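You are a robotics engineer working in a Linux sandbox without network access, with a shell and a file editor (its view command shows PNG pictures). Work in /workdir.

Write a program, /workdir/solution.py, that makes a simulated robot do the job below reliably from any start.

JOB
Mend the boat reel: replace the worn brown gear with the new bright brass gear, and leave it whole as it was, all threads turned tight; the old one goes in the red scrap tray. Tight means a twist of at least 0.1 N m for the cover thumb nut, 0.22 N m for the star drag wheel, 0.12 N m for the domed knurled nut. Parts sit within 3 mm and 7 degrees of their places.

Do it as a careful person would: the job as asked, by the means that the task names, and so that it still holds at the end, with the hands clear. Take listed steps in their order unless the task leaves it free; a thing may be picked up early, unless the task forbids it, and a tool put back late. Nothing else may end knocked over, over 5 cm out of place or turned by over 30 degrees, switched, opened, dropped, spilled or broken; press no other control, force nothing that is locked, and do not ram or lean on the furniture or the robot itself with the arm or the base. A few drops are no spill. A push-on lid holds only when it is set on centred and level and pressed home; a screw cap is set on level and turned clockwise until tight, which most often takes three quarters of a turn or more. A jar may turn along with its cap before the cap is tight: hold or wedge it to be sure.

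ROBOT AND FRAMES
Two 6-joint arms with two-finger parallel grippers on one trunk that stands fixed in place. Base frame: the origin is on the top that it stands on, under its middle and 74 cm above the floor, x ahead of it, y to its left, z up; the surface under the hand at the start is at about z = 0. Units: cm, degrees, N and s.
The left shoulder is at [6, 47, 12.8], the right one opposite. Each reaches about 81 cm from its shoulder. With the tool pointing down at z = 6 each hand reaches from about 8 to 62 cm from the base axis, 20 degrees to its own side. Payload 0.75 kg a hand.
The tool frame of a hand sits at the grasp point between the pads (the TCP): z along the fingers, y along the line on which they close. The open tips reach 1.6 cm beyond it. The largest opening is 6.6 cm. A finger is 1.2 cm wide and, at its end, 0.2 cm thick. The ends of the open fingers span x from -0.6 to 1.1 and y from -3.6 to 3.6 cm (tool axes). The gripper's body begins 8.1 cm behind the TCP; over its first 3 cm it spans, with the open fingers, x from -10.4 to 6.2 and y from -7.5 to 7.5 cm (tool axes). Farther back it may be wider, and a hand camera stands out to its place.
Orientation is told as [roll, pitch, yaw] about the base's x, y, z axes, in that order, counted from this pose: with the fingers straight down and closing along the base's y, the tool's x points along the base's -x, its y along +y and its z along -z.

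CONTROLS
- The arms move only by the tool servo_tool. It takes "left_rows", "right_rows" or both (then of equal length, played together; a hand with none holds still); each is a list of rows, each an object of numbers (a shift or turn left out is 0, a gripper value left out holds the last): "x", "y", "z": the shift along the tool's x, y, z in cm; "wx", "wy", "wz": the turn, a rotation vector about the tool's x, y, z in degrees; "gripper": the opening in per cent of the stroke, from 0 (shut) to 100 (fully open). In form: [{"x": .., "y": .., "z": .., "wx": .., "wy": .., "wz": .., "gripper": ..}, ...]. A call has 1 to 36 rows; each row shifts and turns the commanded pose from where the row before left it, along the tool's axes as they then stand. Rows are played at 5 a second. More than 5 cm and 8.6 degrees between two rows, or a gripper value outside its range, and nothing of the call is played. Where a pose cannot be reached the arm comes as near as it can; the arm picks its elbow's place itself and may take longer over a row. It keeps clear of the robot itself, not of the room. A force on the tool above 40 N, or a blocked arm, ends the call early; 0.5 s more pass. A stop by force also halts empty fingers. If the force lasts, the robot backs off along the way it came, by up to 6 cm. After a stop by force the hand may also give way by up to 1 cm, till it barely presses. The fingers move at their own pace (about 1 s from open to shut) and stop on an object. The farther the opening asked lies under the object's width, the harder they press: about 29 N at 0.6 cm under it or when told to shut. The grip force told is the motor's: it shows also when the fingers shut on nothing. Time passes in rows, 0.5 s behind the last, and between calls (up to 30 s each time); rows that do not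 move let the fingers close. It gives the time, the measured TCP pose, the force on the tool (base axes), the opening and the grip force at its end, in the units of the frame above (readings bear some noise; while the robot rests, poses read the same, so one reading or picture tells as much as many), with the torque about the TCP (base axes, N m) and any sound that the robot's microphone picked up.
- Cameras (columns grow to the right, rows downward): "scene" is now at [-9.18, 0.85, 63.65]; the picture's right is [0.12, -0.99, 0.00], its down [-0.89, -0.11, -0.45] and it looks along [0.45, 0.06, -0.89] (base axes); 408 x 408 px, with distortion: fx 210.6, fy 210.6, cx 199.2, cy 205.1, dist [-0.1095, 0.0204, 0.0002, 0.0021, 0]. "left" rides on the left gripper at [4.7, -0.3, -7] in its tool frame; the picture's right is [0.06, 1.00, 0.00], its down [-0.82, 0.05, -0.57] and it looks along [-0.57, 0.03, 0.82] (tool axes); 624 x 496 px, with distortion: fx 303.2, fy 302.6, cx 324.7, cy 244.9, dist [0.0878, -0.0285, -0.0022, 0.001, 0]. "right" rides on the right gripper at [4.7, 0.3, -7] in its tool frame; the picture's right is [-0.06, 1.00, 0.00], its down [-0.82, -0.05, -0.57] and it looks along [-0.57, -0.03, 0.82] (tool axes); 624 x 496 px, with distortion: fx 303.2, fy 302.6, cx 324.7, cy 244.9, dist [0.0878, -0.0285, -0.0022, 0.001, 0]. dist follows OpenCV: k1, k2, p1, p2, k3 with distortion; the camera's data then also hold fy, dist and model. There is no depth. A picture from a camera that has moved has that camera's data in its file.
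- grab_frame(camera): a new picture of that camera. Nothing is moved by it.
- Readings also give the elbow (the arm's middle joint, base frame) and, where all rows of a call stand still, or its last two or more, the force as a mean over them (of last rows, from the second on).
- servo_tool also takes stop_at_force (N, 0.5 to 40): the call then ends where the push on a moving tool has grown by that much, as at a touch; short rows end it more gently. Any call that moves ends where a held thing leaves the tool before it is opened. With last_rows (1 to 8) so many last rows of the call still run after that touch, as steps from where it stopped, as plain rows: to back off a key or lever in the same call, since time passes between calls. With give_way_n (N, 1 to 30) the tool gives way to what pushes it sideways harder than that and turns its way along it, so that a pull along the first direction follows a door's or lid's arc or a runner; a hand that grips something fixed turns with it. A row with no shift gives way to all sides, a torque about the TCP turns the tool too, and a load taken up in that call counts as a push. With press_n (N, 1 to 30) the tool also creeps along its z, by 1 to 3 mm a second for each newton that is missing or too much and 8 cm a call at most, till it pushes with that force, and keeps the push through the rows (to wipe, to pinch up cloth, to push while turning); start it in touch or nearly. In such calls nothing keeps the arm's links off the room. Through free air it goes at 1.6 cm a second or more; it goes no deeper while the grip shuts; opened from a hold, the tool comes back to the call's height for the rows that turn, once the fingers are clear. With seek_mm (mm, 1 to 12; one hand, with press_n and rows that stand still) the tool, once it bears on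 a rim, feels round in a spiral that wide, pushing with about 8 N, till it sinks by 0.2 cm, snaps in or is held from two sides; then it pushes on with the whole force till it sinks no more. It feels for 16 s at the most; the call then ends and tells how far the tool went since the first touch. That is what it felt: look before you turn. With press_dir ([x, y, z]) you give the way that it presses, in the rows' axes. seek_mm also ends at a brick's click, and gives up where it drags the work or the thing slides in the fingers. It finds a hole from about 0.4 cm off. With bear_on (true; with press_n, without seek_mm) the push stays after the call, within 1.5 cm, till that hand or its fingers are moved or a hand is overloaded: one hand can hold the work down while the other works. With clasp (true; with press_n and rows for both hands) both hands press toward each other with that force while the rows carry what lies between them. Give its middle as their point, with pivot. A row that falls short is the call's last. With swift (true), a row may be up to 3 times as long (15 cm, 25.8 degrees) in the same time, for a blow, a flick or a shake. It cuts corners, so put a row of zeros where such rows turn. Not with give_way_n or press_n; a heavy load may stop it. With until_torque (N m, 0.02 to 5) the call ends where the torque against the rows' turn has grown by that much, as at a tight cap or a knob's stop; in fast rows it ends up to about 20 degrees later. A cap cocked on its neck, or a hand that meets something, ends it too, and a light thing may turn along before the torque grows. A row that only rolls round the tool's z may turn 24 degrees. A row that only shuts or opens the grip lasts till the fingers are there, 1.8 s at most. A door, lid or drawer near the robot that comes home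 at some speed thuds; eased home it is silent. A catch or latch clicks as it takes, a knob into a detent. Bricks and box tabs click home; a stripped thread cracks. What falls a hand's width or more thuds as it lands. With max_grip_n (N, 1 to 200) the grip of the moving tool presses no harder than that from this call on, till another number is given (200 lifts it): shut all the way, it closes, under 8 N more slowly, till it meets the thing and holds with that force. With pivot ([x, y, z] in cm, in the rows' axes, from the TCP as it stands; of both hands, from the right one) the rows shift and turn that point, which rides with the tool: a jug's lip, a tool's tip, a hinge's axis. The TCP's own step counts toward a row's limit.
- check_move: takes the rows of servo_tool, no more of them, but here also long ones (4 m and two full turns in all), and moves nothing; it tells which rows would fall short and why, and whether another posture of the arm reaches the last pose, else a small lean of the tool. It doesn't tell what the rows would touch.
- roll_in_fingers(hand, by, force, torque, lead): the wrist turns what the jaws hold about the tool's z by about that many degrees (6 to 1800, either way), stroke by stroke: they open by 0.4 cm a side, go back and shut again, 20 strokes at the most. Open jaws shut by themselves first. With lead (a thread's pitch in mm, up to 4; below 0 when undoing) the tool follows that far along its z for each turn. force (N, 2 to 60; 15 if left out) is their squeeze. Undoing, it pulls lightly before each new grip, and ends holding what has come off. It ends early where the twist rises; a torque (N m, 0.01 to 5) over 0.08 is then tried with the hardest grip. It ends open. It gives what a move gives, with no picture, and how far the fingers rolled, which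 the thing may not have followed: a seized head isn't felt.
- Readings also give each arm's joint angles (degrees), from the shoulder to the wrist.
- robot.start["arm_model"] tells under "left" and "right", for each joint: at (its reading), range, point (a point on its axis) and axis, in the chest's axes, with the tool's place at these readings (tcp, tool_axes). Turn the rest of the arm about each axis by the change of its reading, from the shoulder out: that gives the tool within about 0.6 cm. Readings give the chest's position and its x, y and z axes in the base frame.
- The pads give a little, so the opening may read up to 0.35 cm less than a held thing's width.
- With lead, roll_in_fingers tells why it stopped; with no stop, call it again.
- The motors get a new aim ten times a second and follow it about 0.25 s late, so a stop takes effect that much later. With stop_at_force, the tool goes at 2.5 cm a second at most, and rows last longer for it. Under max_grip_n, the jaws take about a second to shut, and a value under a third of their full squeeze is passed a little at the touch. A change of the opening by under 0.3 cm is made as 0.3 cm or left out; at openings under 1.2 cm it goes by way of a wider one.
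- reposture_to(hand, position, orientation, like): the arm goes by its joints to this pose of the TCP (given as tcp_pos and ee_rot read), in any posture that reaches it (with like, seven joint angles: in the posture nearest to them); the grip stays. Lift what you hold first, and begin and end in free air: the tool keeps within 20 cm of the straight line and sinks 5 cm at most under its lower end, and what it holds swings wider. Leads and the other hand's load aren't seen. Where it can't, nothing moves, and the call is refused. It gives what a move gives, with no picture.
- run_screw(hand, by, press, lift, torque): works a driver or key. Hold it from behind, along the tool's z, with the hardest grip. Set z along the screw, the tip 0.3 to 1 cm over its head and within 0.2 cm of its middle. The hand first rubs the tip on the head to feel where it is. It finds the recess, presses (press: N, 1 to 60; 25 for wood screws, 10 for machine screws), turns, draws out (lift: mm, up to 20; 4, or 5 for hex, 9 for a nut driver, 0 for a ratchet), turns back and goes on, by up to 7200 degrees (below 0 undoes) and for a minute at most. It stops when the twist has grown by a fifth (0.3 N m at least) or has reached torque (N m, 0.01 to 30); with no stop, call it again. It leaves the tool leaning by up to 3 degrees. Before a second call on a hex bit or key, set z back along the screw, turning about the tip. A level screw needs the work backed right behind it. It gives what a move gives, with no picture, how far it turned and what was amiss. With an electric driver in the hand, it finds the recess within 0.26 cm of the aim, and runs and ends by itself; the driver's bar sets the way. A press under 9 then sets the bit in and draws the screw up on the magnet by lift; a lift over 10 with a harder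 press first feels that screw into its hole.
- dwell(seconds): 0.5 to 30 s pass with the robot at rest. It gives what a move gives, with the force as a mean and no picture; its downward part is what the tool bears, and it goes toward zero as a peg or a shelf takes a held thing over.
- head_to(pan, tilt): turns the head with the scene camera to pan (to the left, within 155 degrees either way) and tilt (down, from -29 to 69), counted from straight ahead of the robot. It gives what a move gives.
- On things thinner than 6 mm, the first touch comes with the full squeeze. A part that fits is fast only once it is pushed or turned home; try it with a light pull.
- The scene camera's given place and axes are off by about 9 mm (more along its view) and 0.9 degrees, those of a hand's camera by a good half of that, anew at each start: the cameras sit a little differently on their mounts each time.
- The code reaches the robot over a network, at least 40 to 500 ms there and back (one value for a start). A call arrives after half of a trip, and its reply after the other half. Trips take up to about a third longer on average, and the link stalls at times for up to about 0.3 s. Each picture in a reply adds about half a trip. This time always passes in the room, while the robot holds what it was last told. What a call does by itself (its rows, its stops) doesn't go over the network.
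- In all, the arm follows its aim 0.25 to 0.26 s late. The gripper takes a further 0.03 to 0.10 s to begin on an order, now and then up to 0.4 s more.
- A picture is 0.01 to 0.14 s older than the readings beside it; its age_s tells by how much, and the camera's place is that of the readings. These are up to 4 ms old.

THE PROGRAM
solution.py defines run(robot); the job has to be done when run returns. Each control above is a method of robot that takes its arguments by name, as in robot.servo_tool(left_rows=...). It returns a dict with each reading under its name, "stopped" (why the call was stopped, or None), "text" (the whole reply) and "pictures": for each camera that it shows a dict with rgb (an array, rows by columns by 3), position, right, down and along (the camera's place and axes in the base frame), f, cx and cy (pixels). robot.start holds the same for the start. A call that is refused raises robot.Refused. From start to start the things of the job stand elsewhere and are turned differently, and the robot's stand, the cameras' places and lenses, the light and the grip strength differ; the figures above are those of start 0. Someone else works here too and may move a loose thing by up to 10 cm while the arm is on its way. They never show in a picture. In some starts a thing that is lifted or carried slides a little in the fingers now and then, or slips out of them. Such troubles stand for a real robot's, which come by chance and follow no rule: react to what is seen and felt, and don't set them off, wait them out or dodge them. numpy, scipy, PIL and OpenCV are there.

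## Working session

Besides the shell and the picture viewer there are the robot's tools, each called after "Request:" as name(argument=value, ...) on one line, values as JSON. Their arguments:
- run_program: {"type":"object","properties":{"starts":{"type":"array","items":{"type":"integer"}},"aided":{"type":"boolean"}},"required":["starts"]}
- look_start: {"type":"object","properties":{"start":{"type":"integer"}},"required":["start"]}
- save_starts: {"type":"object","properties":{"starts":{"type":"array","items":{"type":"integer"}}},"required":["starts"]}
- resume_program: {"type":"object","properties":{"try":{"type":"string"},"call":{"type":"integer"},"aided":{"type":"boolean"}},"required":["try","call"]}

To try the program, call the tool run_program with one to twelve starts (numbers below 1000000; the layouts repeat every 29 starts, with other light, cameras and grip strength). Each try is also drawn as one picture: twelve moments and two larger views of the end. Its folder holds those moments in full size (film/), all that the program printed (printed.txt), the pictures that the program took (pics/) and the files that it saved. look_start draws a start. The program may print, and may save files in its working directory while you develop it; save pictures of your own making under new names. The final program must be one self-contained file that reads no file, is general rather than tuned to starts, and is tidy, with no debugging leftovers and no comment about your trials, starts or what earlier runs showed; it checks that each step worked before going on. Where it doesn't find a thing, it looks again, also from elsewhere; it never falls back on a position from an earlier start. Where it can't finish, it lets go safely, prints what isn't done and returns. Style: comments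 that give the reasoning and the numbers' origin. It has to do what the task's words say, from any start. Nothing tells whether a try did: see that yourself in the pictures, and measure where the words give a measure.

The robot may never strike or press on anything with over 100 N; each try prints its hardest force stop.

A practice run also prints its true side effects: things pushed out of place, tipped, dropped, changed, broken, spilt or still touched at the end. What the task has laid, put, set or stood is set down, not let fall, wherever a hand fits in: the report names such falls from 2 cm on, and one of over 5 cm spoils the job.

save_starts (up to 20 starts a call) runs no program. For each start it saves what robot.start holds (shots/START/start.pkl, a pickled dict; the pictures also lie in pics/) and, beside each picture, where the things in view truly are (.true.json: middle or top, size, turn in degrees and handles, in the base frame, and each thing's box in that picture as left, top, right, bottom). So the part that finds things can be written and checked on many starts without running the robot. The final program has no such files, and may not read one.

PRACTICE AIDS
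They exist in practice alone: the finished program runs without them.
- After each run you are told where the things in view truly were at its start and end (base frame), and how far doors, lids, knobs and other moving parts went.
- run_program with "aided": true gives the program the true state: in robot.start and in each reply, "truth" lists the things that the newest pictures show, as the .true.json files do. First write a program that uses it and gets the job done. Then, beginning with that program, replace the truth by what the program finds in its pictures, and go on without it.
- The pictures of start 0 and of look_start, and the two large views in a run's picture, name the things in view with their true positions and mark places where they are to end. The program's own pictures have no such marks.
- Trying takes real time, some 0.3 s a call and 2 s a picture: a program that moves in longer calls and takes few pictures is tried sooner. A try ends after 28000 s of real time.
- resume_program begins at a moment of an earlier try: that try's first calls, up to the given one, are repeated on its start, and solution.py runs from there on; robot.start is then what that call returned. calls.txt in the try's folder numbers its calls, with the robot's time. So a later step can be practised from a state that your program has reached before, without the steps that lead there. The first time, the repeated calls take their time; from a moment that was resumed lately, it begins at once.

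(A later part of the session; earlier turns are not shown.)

```bash
cd /workdir && cat src/g_job.py
```

```text
# ----------------------------------------------------------------------------
# The job
# ----------------------------------------------------------------------------

SWEEP = 160.0       # a stroke takes the wrist from this angle to its opposite
PITCH_LIMIT = 45    # pitched farther, the hand's bracket would meet the bench
SHIFTS = 0.12 * np.array([(1, 0), (-1, 0), (0, 1), (0, -1)])    # about the play of a part on its pin
# Distance from the shaft, height and wrist angle: unlike enough to tell the joints' offsets apart.
VIEWPOINTS = [(16, 20.5, 0), (7, 23, 50), (0, 21, -60), (12, 20, -25), (0, 21, -15), (3, 21, 100)]
# Rail, camera, bracket and wrist, as the other hand's camera shows them. Each is drawn out
# backward, so that it also covers the hand's way in.
HAND_SOLIDS = [Solid("black", back, front, box(*sides), edges="") for back, front, sides in (
    (-17, -7, (-2.8, 2.5, -7.5, 7.5)), (-16, -7, (0, 6.2, -1.2, 1.2)),
    (-21, -10, (-10.8, 0, -2.8, 2.8)), (-31, -10, (-4, 4, -4, 4)))]


def crowding(hand_pose, opening, things):
    """How much the parts of the hand lack of 2 cm of room; things are balls: x, y, z, radius."""
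    at = apply(inv(hand_pose), things[:, :3])
    return sum(max(2 - (solid.gaps(at) - things[:, 3]).min(), 0) ** 3 for solid in finger_solids(opening) + HAND_SOLIDS)


def strain(wrist):
    return (wrist / SWEEP) ** 2 + 15 * (abs(wrist) > SWEEP)


def pitched(grip, degrees):
    """Swung about the line through the pads, which hold a part 1.2 cm beyond the TCP."""
    return backed(grip @ pose((0, 0, 1.2), rot([0, np.radians(degrees), 0])), 1.2)


def clear_of(ground, grip):
    """Raised until the corners of the fingertips are off the ground."""
    return raised(grip, max(0, ground - apply(grip, [(-0.6, 0, 1.6), (1.0, 0, 1.5)])[:, 2].min()))


class Job:
    def __init__(self, robot):
        self.robot = robot
        self.hands = [Hand(robot, "left"), Hand(robot, "right")]
        self.hand = None
        self.parts = reel_parts()
        *self.stack, self.worn, self.new = self.parts
        self.new.is_at("lost", None)
        self.reel = self.overview = self.tray = None
        self.scene_error = pose()
        self.forget_attempts()

    def forget_attempts(self):
        """Until a part is picked up, these keep where it was sighted and what was tried in vain."""
        self.leads, self.leads_taken, self.failed_grips, self.failed_hands = [], [], [], []

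    # ---- getting one's bearings

    def reel_solids(self, without=None):
        return FRAME + [solid for part in self.parts if part.where == "reel" and part is not without
                        for solid in placed(part.solids, part.pose)]

    def stand_aside(self, hand):
        """Out of the other arm's way and the scene camera's view, and above the leaflets."""
        goal = hand_down((28, 40 * hand.sign, 32))
        if spacing(hand.pose[:3, 3], goal[:3, 3]) > 3:
            hand.travel(goal)

    def survey(self, pan=0, tilt=65):
        for hand in self.hands:
            self.stand_aside(hand)
        self.robot.head_to(pan=pan, tilt=tilt)
        view = View(self.robot.grab_frame(camera="scene")["pictures"]["scene"])
        view.place = self.scene_error @ view.place
        self.overview = Overview(view)
        return self.overview

    def surveys(self):
        for pan, tilt in ((0, 65), (20, 55), (-20, 55)):
            yield self.survey(pan, tilt)

    def find_reel(self):
        for overview in self.surveys():
            self.reel = overview.reel(self.reel_solids())
            if self.reel is not None:
                break
        else:
            raise Trouble("the reel is not to be seen")
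        self.hands.sort(key=lambda hand: spacing(hand.shoulder, self.reel[:3, 3]) - 2.5 * hand.sign)
        self.use(self.hands[0])
        self.scene_error = self.hand.reel @ inv(self.reel)
        self.reel = self.hand.reel
        overview.view.place = self.scene_error @ overview.view.place
        self.overview = Overview(overview.view)

    def use(self, hand):
        for other in self.hands:
            if other is not hand:
                self.stand_aside(other)
        self.hand = hand
        if hand.reel is None:
            self.calibrate(hand)

    def calibrate(self, hand):
        """The readings are degrees off, so each arm first studies its fingers and the reel."""
        reel = self.reel
        inward = unit((hand.shoulder - reel[:3, 3]) * [1, 1, 0])

        def go(back, height, wrist):
            hand.move(hand.down_at(reel[:3, 3] + back * inward + [0, 0, height], wrist * hand.sign))

        for wrist in (0, -90, 90):
            go(22, 24, wrist)
            quality = hand.calibrate_camera()
            log('cam', hand.side, quality, d6(hand.mount))  #D
            if quality > 0.7:
                break
        for viewpoint in VIEWPOINTS:
            go(*viewpoint)
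            view = hand.look()
            m, solids = inv(view.place) @ reel, self.reel_solids()
            start = slide(view, m, solids, view.screens, 60)[0]
            fit = Fit(view, start, solids, view.screens, m, np.array([2, 2, 2, 4, 4, 4]))
            if fit.quality > 0.55:
                hand.sightings.append((hand.joints, fit.m, fit.firmness))
                reel = hand.calibrate_joints(reel)
            log('calib', view.name, round(fit.quality, 2), d6(inv(m @ pose([0,0,14])) @ fit.m @ pose([0,0,14])), np.degrees(hand.offsets), d6(reel)[[0,1,5]])  #D
            if len(hand.sightings) == 5:
                break
        if len(hand.sightings) < 3:
            raise Trouble(f"the {hand.side} camera does not make out the reel")
        if hand is not self.hands[0]:       # the second arm takes over the first one's frame
            hand.frame, reel = self.reel @ inv(reel), self.reel
        hand.reel = reel

    # ---- close looks

    def look(self):
        """A picture from the hand at work; it also tells how a held part lies in the fingers."""
        hand = self.hand
        view = hand.look()
        for part in self.parts:
            if part.where == "hand":
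                if not hand.holds(part):
                    raise Trouble(f"the {part.name} has slipped")
                m, doubt = inv(hand.mount) @ part.pose, np.array([0.25, 0.25, 0.2, 3, 3, 3])
                fit = Fit(view, m, part.solids, view.screens, m, doubt)
                if fit.quality < 0.65:
                    starts = [slide(view, pose((0, 0, depth)) @ m, part.solids, view.screens, 30)[0]
                              for depth in (0, 0.3, 0.6)]
                    slid = [Fit(view, start, part.solids, view.screens, start, 2 * doubt) for start in starts]
                    fit = max([fit] + slid, key=lambda f: f.quality + 0.08 * (f is fit))
                log('inhand', view.name, part.name, round(fit.quality, 2), d6(inv(m) @ fit.m))  #D
                if fit.quality > 0.3:
                    part.pose = hand.mount @ fit.m
                view.screens += placed(part.solids, fit.m)
        return view

    def see_reel(self):
        """Renew the reel's pose: what is left of the arm's errors changes with its posture."""
        view, solids = self.look(), self.reel_solids()
        m = inv(view.place) @ self.hand.reel
        start = slide(view, m, solids, view.screens, 8)[0]
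        fit = Fit(view, start, solids, view.screens, m, np.array([0.2, 0.2, 0.2, 0.5, 0.5, 0.5]))
        log('reel', view.name, round(fit.quality, 2), d6(inv(m @ pose([0,0,14])) @ fit.m @ pose([0,0,14])))  #D
        if fit.quality > 0.55:
            self.hand.reel = view.place @ fit.m
        return view

    def see_on_pin(self, part, view):
        """Is the part on its pin? If so, its pose there is renewed."""
        reel = inv(view.place) @ self.hand.reel
        screens = view.screens + placed(self.reel_solids(part), reel)
        turns = np.arange(-part.period / 2, part.period / 2, 6) if 0 < part.period < 360 else [0]
        guesses = [reel @ part.seat @ upright((0, 0, z), yaw) for z in (0, 0.4, 0.8, 1.4) for yaw in turns]
        guesses.sort(key=lambda m: -slide(view, m, part.solids, screens, 2)[1])
        fits = [Fit(view, m, part.solids, screens, m, np.array([0.04, 0.04, 0.4, 3, 3, 10])) for m in guesses[:4]]
        fit = max(fits, key=lambda f: f.quality)
        log('onpin', view.name, part.name, round(fit.quality, 2), d6(inv(reel @ part.seat) @ fit.m), truth(self, part))  #D
        if fit.quality > 0.5:
            part.is_at("reel", inv(reel) @ fit.m)
        return fit.quality > 0.5

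    def see_on_bench(self, part, radius):
        """Is the part within that many cm of where it is thought to be? If so, its pose is renewed."""
        view, ledges = self.look(), placed(self.reel_solids(), self.hand.reel)
        view.screens += placed(ledges, inv(view.place))
        fit = locate(view, part, radius, ledges)
        found = view.place @ fit.m
        log('onbench', view.name, part.name, round(fit.evidence, 2), apply(found, part.middle), 'lean', round(lean_of(found)), truth(self, part))  #D
        # A clear view gives 0.5 to 0.8. A faint outline will do only just where the part was expected.
        moved = spacing(apply(found, part.middle), apply(part.pose, part.middle)) > 0.6
        if fit.evidence < (0.4 if moved else 0.32 if part.tumbled else 0.2):
            return False
        part.pose = found
        return True

    def search(self, part):
        """Look for a lost part: on its pin, round where it was last, then all over the bench."""
        allowed = (~self.overview.foreign | (spacing(CELLS, self.reel[:3, 3]) < 15)) & (self.room_from_parts() > 0.6)
        allowed &= spacing(CELLS, 0) > 6       # the foot of the head's post
        allowed &= np.any([spacing(CELLS, hand.shoulder) < REACH + 2 for hand in self.hands], 0)
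        tiles = CELLS[::6, ::6].reshape(-1, 3) + [0, 0, 0.4]
        for solid in placed(self.reel_solids(), self.reel):
            tops = np.c_[tiles[:, :2], np.full(len(tiles), solid.corners[:, 2].max())]
            tiles = np.where((solid.gaps(tops) < 0.05)[:, None], np.maximum(tiles, tops), tiles)

        def views():
            if part.pose is not None:
                last = part.pose[:3, 3]
                for wrist in (0, 120, -120):
                    self.hand.grip(STROKE)
                    self.hand.travel(self.hand.down_at([*last[:2] * max(1, 15 / spacing(last, 0)), TRAVEL], wrist))
                    view = self.look()
                    if spacing(last, self.reel[:3, 3]) < 8 and self.see_on_pin(part, view):
                        return
                    yield view
            for overview in self.surveys():
                yield overview.view
            for hand in self.hands:
                self.use(hand)
                for x in (4, 18, 32):
                    hand.travel(hand_down((x, 20 * hand.sign, 26)))
                    yield self.look()

        def middle(lead):
            return apply(lead[1], part.middle)

        def promise(lead):      # a place that came to nothing before is less likely
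            return lead[0] - 0.12 * sum(spacing(middle(lead), taken) < 2 for taken in self.leads_taken)

        for view in views():
            view.screens += placed(self.reel_solids(), inv(view.place) @ self.reel)
            for score, m in sightings_of(part, view, tiles, allowed):
                far = 0 if part.pose is None else max(spacing(m[:3, 3], part.pose[:3, 3]) - 10, 0)
                self.leads.append((score - 0.005 * far, m))
            self.leads.sort(key=promise)
            log('search', part.name, getattr(view, 'name', 'scene'), [(round(float(s), 2), m[:3, 3], round(lean_of(m))) for s, m in self.leads[-1:]], truth(self, part))  #D
            if self.leads and promise(self.leads[-1]) > 0.62:
                break
        if part.where == "lost" and self.leads:
            part.is_at("bench", self.leads[-1][1])
            self.leads_taken.append(middle(self.leads[-1]))
            self.leads = [lead for lead in self.leads if spacing(middle(lead), self.leads_taken[-1]) > 2]
        if part.where == "lost":
            raise Trouble(f"the {part.name} is nowhere to be seen")

    # ---- choosing places and grips

    def room_from_parts(self):
        points = [point for p in self.parts if p.where == "bench" for point in apply(p.pose, p.points[::5])]
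        return np.min([spacing(CELLS, point) for point in points + [0]], 0)

    def free_spots(self, part, hands):
        """Bare bench that these hands reach, with room for the part, the fingers and the hand; the best first."""
        room = cv2.distanceTransform(self.overview.bare.astype(np.uint8), cv2.DIST_L2, 5) * CELL
        room = np.minimum(room, self.room_from_parts() - 0.7)
        # The hand's body sweeps 10.4 cm round its axis, 9.7 cm above the fingertips; the leaflet
        # stands behind the reel, and the bench ends behind the post. A pitched hand needs more room.
        shaft, wanted = self.reel[:3, 3], 1.3 if abs(part.skew) < 25 else 6
        tall = np.vstack([apply(self.reel, solid.corners[::4]) for solid in self.reel_solids()])
        margins = [np.full(room.shape, wanted), room - max(part.radius, 2.6), spacing(CELLS, 0) - 13,
                   shaft[0] + 7 - CELLS[..., 0], CELLS[..., 0] + 3]
        margins += [spacing(CELLS, point) - 10.4 for point in tall[tall[:, 2] > 9.7]]
        for hand in hands:
            margins += [spacing(CELLS, hand.shoulder) - 17, (56.5 - spacing(CELLS, hand.shoulder)) * wanted / 1.3]
        merit = np.min(margins, 0) - 0.01 * spacing(CELLS, shaft) - 0.05 * room
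        for _ in range(12):
            spot = CELLS.reshape(-1, 3)[merit.argmax()]
            log('spot', part.name, spot, np.min(margins, 0).ravel()[merit.argmax()])  #D
            yield spot
            merit[spacing(CELLS, spot) < 4] = -np.inf

    def obstacles(self, part, place):
        """What stands round a part at that place, as balls: the head's post, the arms' feet, the
        reel, the other parts, and whatever else covers the bench (a board, the tray, a leaflet)."""
        balls = [(0, 0, z, 3) for z in range(0, 45, 3)] + [(*point, 0.5, 0.5) for point in circle(4.8)]
        balls += [(*hand.shoulder[:2], z, 9) for hand in self.hands for z in (0, 6, 12)]
        points = [apply(self.reel, np.vstack([solid.corners, solid.samples[:, :3]])[::3])
                  for solid in self.reel_solids()]
        points += [apply(p.pose, p.points[::5]) for p in self.parts if p.where == "bench" and p is not part]
        away, covered = spacing(CELLS, place), ~self.overview.bare
        foreign = self.overview.foreign & (spacing(CELLS, self.reel[:3, 3]) > 15) & (away < 28)
        leaflets = foreign & (CELLS[..., 0] > self.reel[0, 3] + 18)
        points += [CELLS[covered & (away > part.radius + 1) & (away < 6)] + [0, 0, 0.5],
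                   CELLS[covered & (away > 7) & (away < 18)][::7] + [0, 0, 1.5]]
        points = np.vstack(points + [CELLS[foreign][::11] + [0, 0, 6], CELLS[leaflets][::11] + [0, 0, 14]])
< truncated lines 285-373 >
...        goal, before = self.best_grip(part), goal
            if np.abs(to_six(inv(before) @ goal)).max() < 0.4:
                break
        self.failed_grips.append(goal)
        hand.grip(part.opening)
        hand.move(backed(goal, 3), backed(goal, 1.8))
        hand.reach_down(part, goal, 0.12, 0.2)
        hand.close_on(part)
        off_centre = apply(inv(hand.pose), goal[:3, 3])[1]      # the closing jaws have taken that out
        part.is_at("hand", pose((0, -off_centre, 0)) @ inv(hand.pose) @ part.pose)
        self.forget_attempts()
        log('picked', part.name, hand.width, d6(inv(goal) @ hand.pose), 'skew', round(part.skew))  #D
        hand.move(raised(hand.pose, 1.5), step=0.5)

    def fetch(self, part, hands):
        """Get the part into one of these hands, held along its axis. If they do not reach it, or
        have failed three times, the other hand brings it nearer. A fallen part is set down and taken
        anew until it stands upright."""
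        for _ in range(6):
            if part.where == "bench":
                self.use(min(self.hands_for(part.pose[:3, 3], 7),
                             key=lambda hand: self.failed_hands.count(hand) + 2.5 * (hand not in hands)))
                self.failed_hands.append(self.hand)
                self.pick_up(part)
            askew = abs(part.skew) > 10
            if self.hand in hands and not askew:
                return
            self.lay_aside(part, [self.hand] if self.hand in hands or abs(part.skew) > 25 else self.hands)
        raise Trouble(f"the {part.name} does not stay upright")

    def lay_down(self, part, spot, ground):
        """Set the held part down, if a last look shows nothing but that ground at the spot."""
        hand = self.hand
        goal = self.best_release(part, spot)
        lying = goal @ part.pose
        hand.travel(hand_down(goal[:3, 3] + [0, 0, 9], yaw_of(goal)), roll=12)
        if self.look().share(ground, CELLS[spacing(CELLS, spot) < min(part.radius + 1.5, 4)] + [0, 0, spot[2]]) < 0.85:
            return False
        goal = clear_of(spot[2], lying @ inv(part.pose))
        hand.move(backed(goal, 4), backed(goal, 1.8), step=1.5)
        if hand.holds(part) and hand.creep(backed(goal, 0.5), 0.45):
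            hand.creep(backed(goal, -0.05), 0.2, play=1, force=10)
        if not hand.holds(part):
            raise Trouble(f"the {part.name} has slipped")
        released = hand.pose @ part.pose
        if hand.pose[2, 3] > goal[2, 3] + 0.9:
            return False
        hand.relax()
        part.tumbled = abs(part.skew) > 25
        part.is_at("bench", resting(part, [*apply(released, part.middle)[:2], spot[2]], settled(released)))
        hand.grip(part.opening)
        hand.move(backed(hand.pose, 1.5), backed(hand.pose, 4), step=1)
        log('laid', part.name, d6(released))  #D
        self.see_on_bench(part, 1.5)
        return True

    def lay_aside(self, part, hands):
        for spot in self.free_spots(part, hands):
            with suppress(NoRoom):
                if self.lay_down(part, spot, "bench"):
                    return
                break
        self.survey()       # the map is out of date
        raise Trouble(f"there is no free place for the {part.name}")

    # ---- at the reel

    def reach_round(self, part, wrist=0.0):
        """Take hold of a part on the reel, after a look at it. If the picture does not show it
        (a white part in glare), the fingers have the last word."""
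        hand = self.hand
        hand.grip(STROKE if part.period else part.opening)
        hand.travel(raised(self.grip_on_reel(part, wrist), 3.5))
        seen = self.see_on_pin(part, self.see_reel())
        goal = self.grip_on_reel(part, hand.wrist_at(hand.pose))
        hand.grip(part.opening)
        hand.move(raised(goal, 2))
        hand.reach_down(part, goal)
        try:
            hand.close_on(part)
        except Trouble:
            if not seen:
                part.is_at("lost", hand.reel @ part.seat)
            raise

    def regrip(self, part, wrist):
        """Let go, swing the wrist back and take hold again. The star's tips have to be met within
        a few degrees, so it is looked at each time."""
        hand = self.hand
        hand.grip(part.opening)
        hand.spin(hand.wrist_at(self.grip_on_reel(part, wrist)) - hand.wrist_at(hand.pose), part.crank)
        if part.period:
            self.see_on_pin(part, self.look())
        hand.settle(self.grip_on_reel(part, hand.wrist_at(hand.pose)), 0.08, 0.15)
        hand.close_on(part)

    def turn(self, part, degrees, step, **options):
        """Turn the part on its thread; tells whether the twist ended it."""
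        hand = self.hand
        before = hand.wrist
        stopped = hand.spin(degrees, part.crank, step, **options)
        turned = hand.wrist - before
        part.undone += turned
        part.pose = part.pose @ upright(yaw=turned)
        part.pose[2, 3] = part.seat[2, 3] + np.clip(PITCH * part.undone / 360, 0, part.thread)
        log('turn', part.name, round(turned), round(part.undone), options, 'Tz', hand.read('wrist_torque')[2], 'w', hand.width, (inv(hand.reel @ part.seat) @ hand.pose)[:3, 3], peek(self, part))  #D
        return bool(stopped and "torque" in stopped)

    def stroke(self, part, sense, **options):
        """One full swing of the wrist. The nearest grip on the star may lie half a period farther out."""
        self.regrip(part, -sense * (SWEEP - part.period / 2))
        return self.turn(part, sense * SWEEP - self.hand.wrist, 23, **options)

    def unscrew(self, part):
        """Near the thread's end every stroke is followed by a pull, for a loose nut must not be let go."""
        hand = self.hand
        self.turn(part, 30, 6)
        for _ in range(14):
            if part.undone > part.turns - 100 and self.lift(part, part.pose[2, 3] + 0.7):
                return
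            self.stroke(part, 1)
        raise Trouble(f"the {part.name} does not come off its thread")

    def lift(self, part, height, force=16.0):
        """Draw the gripped part up its pin; False if it stays behind."""
        hand = self.hand
        on_reel = part.pose if part.where == "reel" else inv(hand.reel) @ hand.pose @ part.pose
        held = inv(hand.pose) @ hand.reel @ on_reel
        goal = hand_down(hand.pose[:3, 3] + [0, 0, height - on_reel[2, 3]], yaw_of(hand.pose))
        lifted = hand.creep(goal, 0.5, 0.1, force) and hand.holds(part)
        log('lift', part.name, lifted, hand.width, hand.read('wrist_force'))  #D
        if lifted:
            part.is_at("hand", held)
            part.undone = part.turns
        return lifted

    def take_off(self, part):
        self.reach_round(part, -SWEEP / 2 if part.thread else 0)
        if part.thread:
            self.unscrew(part)
        if not self.lift(part, (STUD_TOP if part.seat[0, 3] else SHAFT_TOP) + 0.5, force=25):
            raise Trouble(f"the {part.name} does not come off")

    def put_on(self, part):
        """Lower the held part onto its pin, as far as its seat or the start of its thread."""
        hand = self.hand
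        wrist = SWEEP - 20 if part.thread and not part.period else 0
        yaw = min([0] if part.keyed else np.arange(0, 360, part.period or 5),
                  key=lambda yaw: abs(hand.wrist_at(hand.reel @ part.seat @ upright(yaw=yaw) @ inv(part.pose)) - wrist))
        rest = part.seat[2, 3] + part.thread

        def over(height, shift=(0, 0)):
            return hand.reel @ upright([*(part.seat[:2, 3] + shift), height], yaw) @ inv(part.pose)

        def reached():
            return inv(hand.reel) @ hand.pose @ part.pose

        def go(height, shift=(0, 0), step=0.3, play=0.0):       # along the pin, even if the hand leans
            return hand.creep(over(height, shift), step, play, axes=hand.reel[:3, :3] @ FINGERS_DOWN)

        def slide_home():       # on the way it may catch on a shoulder of the pin or on the cover's rim
            go(rest - 0.05, step=0.35, play=0.08)
            for aside in 1.5 * SHIFTS:
                if reached()[2, 3] > rest + 0.5:
                    log('caught', part.name, reached()[:3, 3] - part.seat[:3, 3], hand.read('wrist_force'))  #D
                    go(reached()[2, 3] + 0.4, aside, 0.2, play=0.08)
                    go(rest - 0.05, aside, 0.2, play=0.08)

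        hand.travel(over(SHAFT_TOP + 1.2), roll=12)
        self.see_reel()
        for shift in ((0, 0), (0, 0), *SHIFTS):
            if abs(reached()[2, 3] - part.pin_top - 1) > 0.6:
                go(part.pin_top + 0.8, step=0.6)
                self.see_reel()
            if abs(part.skew) > 10:
                raise Trouble(f"the {part.name} has swung round in the fingers")
            go(part.pin_top + 0.35, shift)
            hand.settle(over(part.pin_top + 0.25, shift), 0.05, 0.2)
            log('over', part.name, reached()[:3, 3] - part.seat[:3, 3])  #D
            entered = part.pin_top - 0.6
            if go(max(entered, rest - 0.1), shift, 0.2) and entered > rest:
                slide_home()
            log('lowered', part.name, d6(inv(part.seat) @ reached()), hand.read('wrist_force'), peek(self, part))  #D
            if not hand.holds(part):
                raise Trouble(f"the {part.name} has slipped")
            if reached()[2, 3] < rest + (0.2 if part.thread and not part.period else 0.5):
                hand.relax()
                part.is_at("reel", upright([*part.seat[:2, 3], rest], yaw_of(reached())))
                return
        raise Trouble(f"the {part.name} does not go onto its pin")

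    def start_thread(self, part):
        """A nut sits on the very tip of its pin, so it is turned, under a light push, before it
        is let go. A pull tells whether the thread has caught."""
        hand = self.hand
        hand.nudge(raised(hand.pose, -0.2))
        self.turn(part, -2 * SWEEP + 20, 15, until_torque=0.08)
        if self.lift(part, part.pose[2, 3] + 0.7):
            raise Trouble(f"the thread of the {part.name} has not caught")

    def screw_on(self, part):
        """Run it down in long strokes until it meets its seat, then tighten it slowly.

        The twist is reckoned from the motors and may be 0.05 N m off, so 1.8 times what is asked
        is aimed at; it has to be felt twice, from a slack start. A weak grip slips before that,
        and has then given all it can: it must still be felt to give a quarter over."""
        hand = self.hand
        for _ in range(12):
            if self.stroke(part, -1, until_torque=0.08) and part.undone < 90:
                break
        self.regrip(part, 60)
        felt = 0
        for share in (1.8, 1.8, 1.5, 1.5, 1.25, 1.25):
            felt += self.turn(part, -36, 2, until_torque=share * part.tight)
            if felt == 2:
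                part.undone = 0.0
                return
            hand.grip(hand.width + 0.7)
            hand.close_on(part)
        raise Trouble(f"the {part.name} does not come tight")

    def withdraw(self, part):
        hand = self.hand
        hand.grip(part.opening)
        hand.move(raised(hand.pose, 1.5), raised(self.grip_on_reel(part, hand.wrist), 3.5), step=0.7)

    # ---- the steps; each goes on from wherever its part now is

    def remove(self, part):
        if part.where == "reel":
            self.use(self.hands[0])
            self.take_off(part)
        self.fetch(part, self.hands[:1])
        self.lay_aside(part, self.hands[:1])

    def scrap(self, part):
        if self.tray is None:
            self.tray = next((tray for tray in map(Overview.tray, self.surveys()) if tray is not None), None)
            log('tray', self.tray)  #D
        if self.tray is None:
            raise Trouble("the scrap tray is not to be seen")
        hands = self.hands_for(self.tray, 7)
        if part.where == "reel":
            self.use(next((hand for hand in self.hands_for(self.reel[:3, 3], TRAVEL) if hand in hands), self.hands[0]))
            self.take_off(part)
        self.fetch(part, hands)
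        if not self.lay_down(part, self.tray, "red"):
            self.tray = None
            raise Trouble("the scrap tray is not where it was")

    def mount(self, part):
        if part.where == "reel" and part.thread:
            self.reach_round(part)
        else:
            if part.where == "reel":
                self.take_off(part)
            self.fetch(part, self.hands_for(self.reel[:3, 3], TRAVEL) if part is self.new else self.hands[:1])
            self.put_on(part)
            if part.thread and not part.period:
                self.start_thread(part)
        if part.thread:
            self.screw_on(part)
        self.withdraw(part)
        seen = self.see_on_pin(part, self.see_reel())
        if seen and (part.pose[2, 3] > part.seat[2, 3] + 0.45 or lean_of(part.pose) > 6):
            raise Trouble(f"the {part.name} is not down on its seat")

    def inspect(self, part):
        """Somebody may have moved the worn gear in the meantime."""
        if part.where == "bench":
            self.use(self.hands_for(part.pose[:3, 3], 7)[0])
            self.look_down_on(part)
        if part.where != "bench" or spacing(apply(part.pose, part.middle), self.tray) > 4.5:
            self.scrap(part)

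    def recover(self, part):
        """After a mishap: see whether the part is still held, and get the hand clear."""
        hand = self.hand
        if part.where == "hand" and not hand.holds(part):
            part.is_at("lost", hand.pose @ part.pose)
        part.tumbled |= part.where == "lost"
        if part.where == "bench" and self.leads_taken:
            part.is_at("lost", part.pose)
        if part.where != "hand" and hand.width > 0.5:
            hand.grip(max(hand.width, part.opening))
        hand.move(backed(hand.pose, 1.5), backed(hand.pose, 3), *hand.way_up(backed(hand.pose, 3)), step=1)

    def do(self, step, part, tries=10):
        self.forget_attempts()
        for left in range(tries)[::-1]:
            try:
                if part.where == "lost":
                    self.search(part)
                return step(part)
            except (Trouble, self.robot.Refused) as trouble:
                log('TROUBLE', trouble)  #D
                self.recover(part)
                if not left:
                    raise

    def plan(self):
        return ([(self.remove, part) for part in self.stack] + [(self.scrap, self.worn), (self.mount, self.new)]
                + [(self.mount, part) for part in self.stack[::-1]] + [(self.inspect, self.worn)])

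    def leave(self):
        """Set down whatever is still held, and get both hands clear."""
        for part in self.parts * 3:
            if part.where == "hand" and self.hand.holds(part):
                with suppress(Trouble, self.robot.Refused):
                    self.lay_aside(part, [self.hand])
        for hand in self.hands * 2:
            with suppress(Trouble, self.robot.Refused):
                self.stand_aside(hand)
```

```bash
cd /workdir && sed -n 280,378p src/g_job.py
```

```text
        foreign = self.overview.foreign & (spacing(CELLS, self.reel[:3, 3]) > 15) & (away < 28)
        leaflets = foreign & (CELLS[..., 0] > self.reel[0, 3] + 18)
        points += [CELLS[covered & (away > part.radius + 1) & (away < 6)] + [0, 0, 0.5],
                   CELLS[covered & (away > 7) & (away < 18)][::7] + [0, 0, 1.5]]
        points = np.vstack(points + [CELLS[foreign][::11] + [0, 0, 6], CELLS[leaflets][::11] + [0, 0, 14]])
        return np.vstack([balls, np.c_[points, np.full(len(points), 0.3)]])

    def easiest(self, options, part, things):
        """Of (cost, hand poses): the first pose of the least crowded option that the arm can take.
        A cost of 70 means that some part of the hand would be 2 cm deep in something."""
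        def total(cost, goals):
            wrists = [abs(self.hand.wrist_at(goal)) + 180 - lean_of(goal) for goal in goals]
            cost += sum(map(strain, wrists)) + abs(self.hand.wrist_at(goals[0]) - self.hand.wrist) / 150
            return cost + sum(crowding(goal, part.opening, things) for goal in goals)

        for cost, goals in sorted(((total(*option), option[1]) for option in options), key=lambda option: option[0]):
            if cost < 70 and all(map(self.hand.can_take, goals)):
                log('easiest', round(cost, 1), round(180 - lean_of(goals[0])), round(self.hand.wrist_at(goals[0])))  #D
                return goals[0]
        raise NoRoom(f"there is no room for the hand at the {part.name}")

    def best_grip(self, part):
        """Along the part's axis if that can be; else pitched, so as to stand it up in few goes."""
        hand, lying, middle = self.hand, part.pose, apply(part.pose, part.middle)
        if abs(wrap(lean_of(lying), 90)) < 7:
            lying = pose(middle) @ settled(lying) @ pose(-part.middle)
        ground, options = apply(lying, part.points)[:, 2].min(), []
        for grip in KNOB_GRIPS if part.solids is HANDLE and lean_of(lying) > 45 else part.grips:
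            at_reel = part.keyed * strain(hand.wrist_at(hand.reel @ part.seat @ grip))
            for swing in range(-180, 180, 15):
                goal, skew = clear_of(ground, pitched(lying @ grip, swing)), wrap(swing, part.flip)
                lean, goes = 180 - lean_of(goal), (skew != 0) + np.ceil((abs(skew) - PITCH_LIMIT) / 90)
                if lean < PITCH_LIMIT + 1 and abs(goal[2, 1]) < (0.5 if skew == 0 else 0.25):
                    failures = sum(np.linalg.norm(rotvec(inv(failed) @ goal)) < 0.4 for failed in self.failed_grips)
                    options.append((at_reel + 8 * goes + lean / 60 + 8 * failures, [goal]))
        return self.easiest(options, part, self.obstacles(part, middle))

    def best_release(self, part, spot):
        """Where the hand sets its part down as near to upright as it can. If that is on its
        side, there has to be room for the grip that then stands it up."""
        hand, options = self.hand, []
        left_over = 90 * np.sign(part.skew) * np.ceil((abs(part.skew) - PITCH_LIMIT - 10) / 90)
        for wrist in range(-120, 121, 15):
            level = hand.down_at(spot + [0, 0, 2], wrist)
            lying = resting(part, spot, settled(pitched(level, part.skew - left_over) @ part.pose))
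            later = [pitched(level, -PITCH_LIMIT * np.sign(left_over))] if left_over else []
            options.append((0, [clear_of(spot[2], lying @ inv(part.pose))] + later))
        return self.easiest(options, part, self.obstacles(part, spot))

    def grip_on_reel(self, part, wrist=0.0):
        """The grip on a part that sits on its pin, with the wrist as near to that angle as it can be."""
        hand = self.hand
        level = hand.reel @ upright([*part.seat[:2, 3], part.pose[2, 3]], yaw_of(part.pose))
        if not part.period:
            return hand.down_at((level @ part.grips[0])[:3, 3], wrist)
        return min((level @ grip for grip in part.grips),
                   key=lambda goal: abs(hand.wrist_at(goal) - wrist) + 360 * (abs(hand.wrist_at(goal)) > WRIST_RANGE))

    def hands_for(self, place, height):
        """Those that reach the place, or else the nearer one."""
        return ([hand for hand in self.hands if hand.reaches(hand.down_at([*place[:2], height], 0))]
                or [min(self.hands, key=lambda hand: spacing(hand.shoulder, place))])

    # ---- at the bench

    def confirm(self, part, radius):
        if not self.see_on_bench(part, radius):
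            part.is_at("lost", part.pose)
            raise Trouble(f"the {part.name} is not where it was")

    def look_down_on(self, part):
        """From as low as there is room for the level hand, and with a hand's width in view."""
        hand, middle = self.hand, apply(part.pose, part.middle)

        def above(height, wrist):       # drawn in so far that the way down to it is within reach, too
            return raised(hand.within_reach(hand.down_at(middle + [0, 0, height + APPROACH], wrist)), -APPROACH)

        options = [(height / 2 + abs(wrist) / 60, [above(height, wrist)])
                   for height in (8, 12, 16, 20) for wrist in range(-120, 121, 30)]
        hand.grip(STROKE)
        hand.travel(self.easiest(options, part, self.obstacles(part, middle)))
        self.confirm(part, 3)

    def pick_up(self, part):
        hand = self.hand
        self.look_down_on(part)
        goal = self.best_grip(part)
        for _ in range(3):
            if abs(hand.wrist_at(goal) - hand.wrist_at(hand.pose)) > 30 or lean_of(inv(hand.pose) @ goal) > 30:
                hand.travel(backed(goal, 3.6))
            else:
                hand.move(backed(goal, 3.6))
            self.confirm(part, 1.5)
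            goal, before = self.best_grip(part), goal
            if np.abs(to_six(inv(before) @ goal)).max() < 0.4:
                break
        self.failed_grips.append(goal)
        hand.grip(part.opening)
        hand.move(backed(goal, 3), backed(goal, 1.8))
```

```bash
cd /workdir && cat src/b_arm.py
```

```text
# ----------------------------------------------------------------------------
# One arm: kinematics, moves and the fight against joint friction
# ----------------------------------------------------------------------------

STROKE = 6.6                    # largest opening
JOINTS = [0, 1, 3, 4, 5, 6]     # the third of the seven readings is a dummy
WRIST = np.eye(6)[5]
WRIST_RANGE = 170.0             # of 175 degrees either way
# A joint starts to move only when its command leads it by half of this (measured with
# small steps to and fro; the lower figures, so that a correction never overshoots).
DEAD_BAND = np.radians([0.3, 1.7, 0.4, 0.25, 0.1, 0.1])
HAND = 20.0                     # from the wrist to the TCP
REACH = 59.0                    # from the shoulder to the wrist; stretched out it is 60.6
TRAVEL = 20.0                   # at this height of the TCP every held part clears the reel
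APPROACH = 4.0                  # so far before its grip the fingertips are clear of every part


class Trouble(Exception):
    """A step did not work."""


class NoRoom(Trouble):
    """The hand does not fit in there; nothing has moved."""


class Arm:
    """All poses are those of the arm's model with its joint offsets corrected."""

    def __init__(self, robot, side):
        self.robot, self.side = robot, side
        self.sign = 1 if side == "left" else -1
        self.reply = robot.start
        model = robot.start["arm_model"][side]
        self.senses = np.array([1, 1, 1, 1, 1, self.sign])     # the right wrist reads the other way round
        self.zero = np.radians(model["at"])[JOINTS] * self.senses
        self.limits = np.radians(np.array(model["range"])[JOINTS] + [6, -6])
        self.limits[4, 0] = np.radians(15)      # a straight wrist would make the forearm whirl
        self.points = np.array(model["point"])[JOINTS]
        self.axes = unit(np.array(model["axis"])[JOINTS]) * self.senses[:, None]
        self.tool = pose(model["tcp"], nearest_rotation(np.array(model["tool_axes"]).T))
        self.chest = pose(robot.start["chest position"])
        self.offsets, self.frame = np.zeros(6), pose()
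        self.take(robot.start)
        self.aim = self.joints.copy()
        self.pushed = np.zeros(6)

    def read(self, name):
        return np.array(self.reply[f"{self.side}_{name}"])

    @property
    def pose(self):
        return self.forward(self.joints + self.offsets)

    @property
    def shoulder(self):
        return apply(self.frame @ self.chest, self.points[1])

    @property
    def wrist(self):
        return np.degrees(self.joints[5])

    @property
    def width(self):
        return float(self.read("gripper_width"))

    @property
    def thrust(self):
        """The force against the fingers' tips; friction alone makes up to 9 N of it either way."""
        return -float(self.read("wrist_force") @ self.pose[:3, 2])

    def take(self, reply):
        """Keep a reply. The pose is told more finely than the joints, so solve for these."""
        self.reply = reply
        turn = Rotation.from_euler("xyz", self.read("ee_rot"), degrees=True).as_matrix()
        told = pose(self.read("tcp_pos"), turn @ FINGERS_DOWN)
        self.joints = self.solve(self.frame @ told, np.radians(self.read("joint angles"))[JOINTS] * self.senses)

    def forward(self, joints, jacobian=False):
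        m, axes, points = self.frame @ self.chest, [], []
        for axis, point, angle in zip(self.axes, self.points, joints - self.zero):
            axes.append(m[:3, :3] @ axis)
            points.append(apply(m, point))
            turn = rot(axis * angle)
            m = m @ pose(point - turn @ point, turn)
        m = m @ self.tool
        if jacobian:
            return m, np.hstack([np.cross(axes, m[:3, 3] - np.array(points)), axes]).T
        return m

    def solve(self, goal, joints):
        """Damped inverse kinematics; a radian counts as the hand's length."""
        joints = joints.copy()
        for _ in range(40):
            m, jac = self.forward(joints, True)
            jac[3:] *= HAND
            miss = np.r_[goal[:3, 3] - m[:3, 3], HAND * rotvec(goal @ inv(m))]
            if np.abs(miss).max() < 1e-3:
                break
            step = np.linalg.solve(jac.T @ jac + 0.05 * np.eye(6), jac.T @ miss)
            joints += step * min(1, 0.4 / np.abs(step).max())
        return joints

    def joints_for(self, goal):
        """Start from the first posture, swung toward the goal, so that the elbow stays up."""
        seed, here = self.zero.copy(), self.forward(self.zero)
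        seed[0] += self.axes[0, 2] * np.radians(self.natural_yaw(goal[:3, 3]) - self.natural_yaw(here[:3, 3]))
        seed[5] += np.radians(wrap(yaw_of(goal) - yaw_of(self.forward(seed))))
        return self.solve(goal, seed) - self.offsets

    def natural_yaw(self, place):
        """The hand's yaw there when the wrist is in the middle of its range."""
        away = np.asarray(place)[:2] - self.shoulder[:2]
        return np.degrees(np.arctan2(away[1], away[0]))

    def wrist_at(self, goal):
        return wrap(yaw_of(goal) - self.natural_yaw(goal[:3, 3]))

    def down_at(self, place, wrist):
        return hand_down(place, self.natural_yaw(place) + wrist)

    def within_reach(self, goal):
        """The pose drawn in level toward the shoulder, as far as that is needed."""
        away = apply(goal, (0, 0, -HAND)) - self.shoulder
        excess = np.linalg.norm(away[:2]) - np.sqrt(REACH ** 2 - away[2] ** 2)
        return pose(-max(excess, 0) * unit(away * [1, 1, 0])) @ goal

    def reaches(self, goal):
        joints, (low, high) = self.joints_for(goal)[:5], self.limits[:5].T
        return np.allclose(self.within_reach(goal), goal) and bool(((low < joints) & (joints < high)).all())

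    def can_take(self, goal):
        """Also asks the robot, which knows where its own body is."""
        if not (self.reaches(goal) and self.reaches(backed(goal, APPROACH))):
            return False
        rows = self.rows_for(self.path_to(*self.way_to(goal), step=20, turn=45, roll=60))
        return "fall short" not in self.robot.check_move(**{f"{self.side}_rows": rows})["text"]

    def rows_for(self, path):
        poses = [self.forward(joints) for joints in [self.aim, *path]]
        steps = [to_six(inv(a) @ b) for a, b in zip(poses, poses[1:])]
        keys = ("x", "y", "z", "wx", "wy", "wz")
        return [dict(zip(keys, map(float, [*step[:3], *np.degrees(step[3:])]))) for step in steps]

    def play(self, path, opening=None, **options):
        """Play a list of commanded joint positions; tells why it was stopped, if it was."""
        for first in range(0, len(path), 36):
            rows = self.rows_for(path[first:first + 36])
            if opening is not None:
                rows[0]["gripper"] = float(np.clip(100 * opening / STROKE, 0, 100))
            self.take(self.robot.servo_tool(**{f"{self.side}_rows": rows}, **options))
            for joints in path[first:first + 36]:
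                self.aim, self.pushed = joints, np.clip(self.pushed + joints - self.aim, -DEAD_BAND / 2, DEAD_BAND / 2)
            stopped = self.reply["stopped"] or ("out of reach" if "out of reach" in self.reply["text"] else None)
            if stopped:
                self.forget_aim()
                return stopped
        return None

    def forget_aim(self):
        self.aim, self.pushed = self.joints.copy(), np.zeros(6)

    def commands_for(self, stops):
        """A joint that has to turn back gets the slack of its dead band added."""
        path, lead = [], self.pushed
        for before, stop in zip([self.joints, *stops], stops):
            lead = np.clip(lead + 4 * (stop - before), -DEAD_BAND / 2, DEAD_BAND / 2)
            path.append(self.aim + stop - self.joints + lead - self.pushed)
        return path

    def path_to(self, *goals, step=2.5, turn=5.0, roll=23.0):
        """Commands that take the hand along straight lines through the goals."""
        stops = [self.joints]
        for goal in goals:
            # The wrist goes the way round that its range allows, and big rolls come first.
            spin = wrap(self.joints_for(goal)[5], 2 * np.pi) - stops[-1][5]
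            if abs(spin) > np.radians(30):
                stops += [stops[-1] + WRIST * spin * share for share in shares(np.degrees(spin) / roll)]
            start = self.forward(stops[-1] + self.offsets)
            shift, swing = goal[:3, 3] - start[:3, 3], rotvec(inv(start) @ goal)
            for share in shares(max(np.linalg.norm(shift) / step, np.degrees(np.linalg.norm(swing)) / turn)):
                between = pose(start[:3, 3] + share * shift, start[:3, :3] @ rot(share * swing))
                stops.append(self.solve(between, stops[-1] + self.offsets) - self.offsets)
        return self.commands_for(stops[1:])

    def move(self, *goals, **pace):
        return self.play(self.path_to(*map(self.within_reach, goals), **pace))

    def way_up(self, start):
        """Poses from there up to the travel height; the hand comes level on the last stretch."""
        poses = [raised(start, by) for by in np.arange(5, TRAVEL - 4 - start[2, 3], 5)]
        poses.append(hand_down([*start[:2, 3], max(TRAVEL, start[2, 3])], yaw_of(start)))
        return [self.within_reach(m) for m in poses]

    def way_to(self, goal):
        """Up, round the head's post and down. The wrist rolls at the end that is farther from the post."""
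        up, down = self.way_up(self.pose), self.way_up(goal)[::-1]
        line = np.linspace(up[-1][:3, 3], down[0][:3, 3], 9)
        room = spacing(line, 0)
        wrist = np.clip(self.wrist_at(up[-1] if room[0] < room[-1] else down[0]), -160, 160)
        if room.min() < min(14, room[0], room[-1]) - 0.5:
            up.append(self.down_at(line[room.argmin()] * [15 / room.min(), 15 / room.min(), 1], wrist))
        if room[0] < room[-1]:
            up.append(self.down_at(line[-1], wrist))
        return [self.within_reach(m) for m in [*up, *down, goal]]

    def travel(self, goal, roll=23.0):
        stopped = self.move(*self.way_to(goal), roll=roll)
        if stopped:
            raise Trouble(f"the {self.side} arm was stopped on its way ({stopped})")

    def small_step(self, shift, swing=(0, 0, 0)):
        """The shoulder, whose friction is by far the worst, is left at rest; the hand may lean a degree for it."""
        jac = self.forward(self.joints + self.offsets, True)[1] * [1, 0, 1, 1, 1, 1]
        weight = np.array([1, 1, 1, 2, 2, HAND])
        return np.linalg.lstsq(jac * weight[:, None], np.r_[shift, swing] * weight, rcond=None)[0]

    def nudge(self, goal):
        """Each small step scatters by half a millimetre, so only a part of the sideways error is corrected."""
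        shift, swing = goal[:3, 3] - self.pose[:3, 3], rotvec(goal @ inv(self.pose))
        if np.linalg.norm(swing[:2]) > np.radians(1.3) or abs(swing[2]) > 0.1 or np.linalg.norm(shift) > 1:
            return self.move(goal)
        step = self.small_step(shift * [0.6, 0.6, 1], swing * [0.6, 0.6, 1])
        lead = np.clip(self.pushed + 4 * step, -DEAD_BAND / 2, DEAD_BAND / 2) * [1, 0, 1, 1, 1, 1]
        stopped = self.play([self.aim + step + lead - self.pushed])
        if not stopped:
            self.pushed = lead
        return stopped

    def settle(self, goal, sideways=0.07, upward=0.12):
        """Work the hand onto the goal, but not against something that bears it."""
        for _ in range(8):
            if abs(self.thrust) > 14:
                goal = raised(goal, self.pose[2, 3] - goal[2, 3] + 0.1 * np.sign(self.thrust))
            miss = goal[:3, 3] - self.pose[:3, 3]
            turned = abs(wrap(yaw_of(goal) - yaw_of(self.pose))) > 1.5
            if np.linalg.norm(miss[:2]) < sideways and abs(miss[2]) < upward and not turned or self.nudge(goal):
                break

    def creep(self, goal, step=0.3, play=0.0, force=13.0, axes=None):
        """Go to the goal in small steps, along its z or that of these axes; False if that force holds it back.

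        Friction alone may hold the hand back by a centimetre, so a lag says little. Sideways
        errors within `play` are left, so as not to fight a pin that guides the part."""
        rail = goal if axes is None else pose(goal[:3, 3], axes)

        def place():
            return apply(inv(rail), self.pose[:3, 3])

        way, lag, free = -np.sign(place()[2]), 0.0, self.aim
        for _ in range(80):
            before = place()
            if -way * before[2] < 0.06:
                return True
            asked = np.clip(abs(before[2]), 0.12, 0.2 if lag > 0.25 else step)
            kept = before[:2] * min(1, play / (np.linalg.norm(before[:2]) + 1e-9))
            if self.nudge(pose(apply(rail, [*kept, before[2] + way * asked]), goal[:3, :3])):
                return False
            gone = way * (place()[2] - before[2])
            lag = 0.0 if gone > 0.5 * asked else lag + asked - gone
            if way * self.thrust > (force if lag else force + 8) or lag > 2:
                break
            if way * self.thrust < 10 and not lag:
                free = self.aim
        log('blocked', round(way * self.thrust), round(lag, 2), round(place()[2], 2))  #D
        self.play([free])
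        return False

    def spin(self, degrees, radius, step=23.0, **options):
        """Turn the wrist (positive undoes) while friction locks the other joints. With a radius,
        these carry the TCP round an upright axis that lies so far behind it along the tool's x."""
        degrees = np.clip(self.wrist + degrees, -WRIST_RANGE, WRIST_RANGE) - self.wrist
        crank, step = radius * self.pose[:3, 0], min(step, 8) if radius else step     # only a pure roll may be faster
        stops = [self.joints + WRIST * angle + self.small_step(rot([0, 0, angle]) @ crank - crank)
                 for angle in np.radians(degrees) * shares(degrees / step)]
        return self.play(self.commands_for(stops), **options)

    def relax(self):
        """Centre the commands in the dead bands, so that nothing drives the arm on."""
        if np.abs(self.pushed[:5]).max() > 1e-6:
            self.play([self.aim - self.pushed])

    def grip(self, opening, **options):
        return self.play([self.aim], opening, **options)
```

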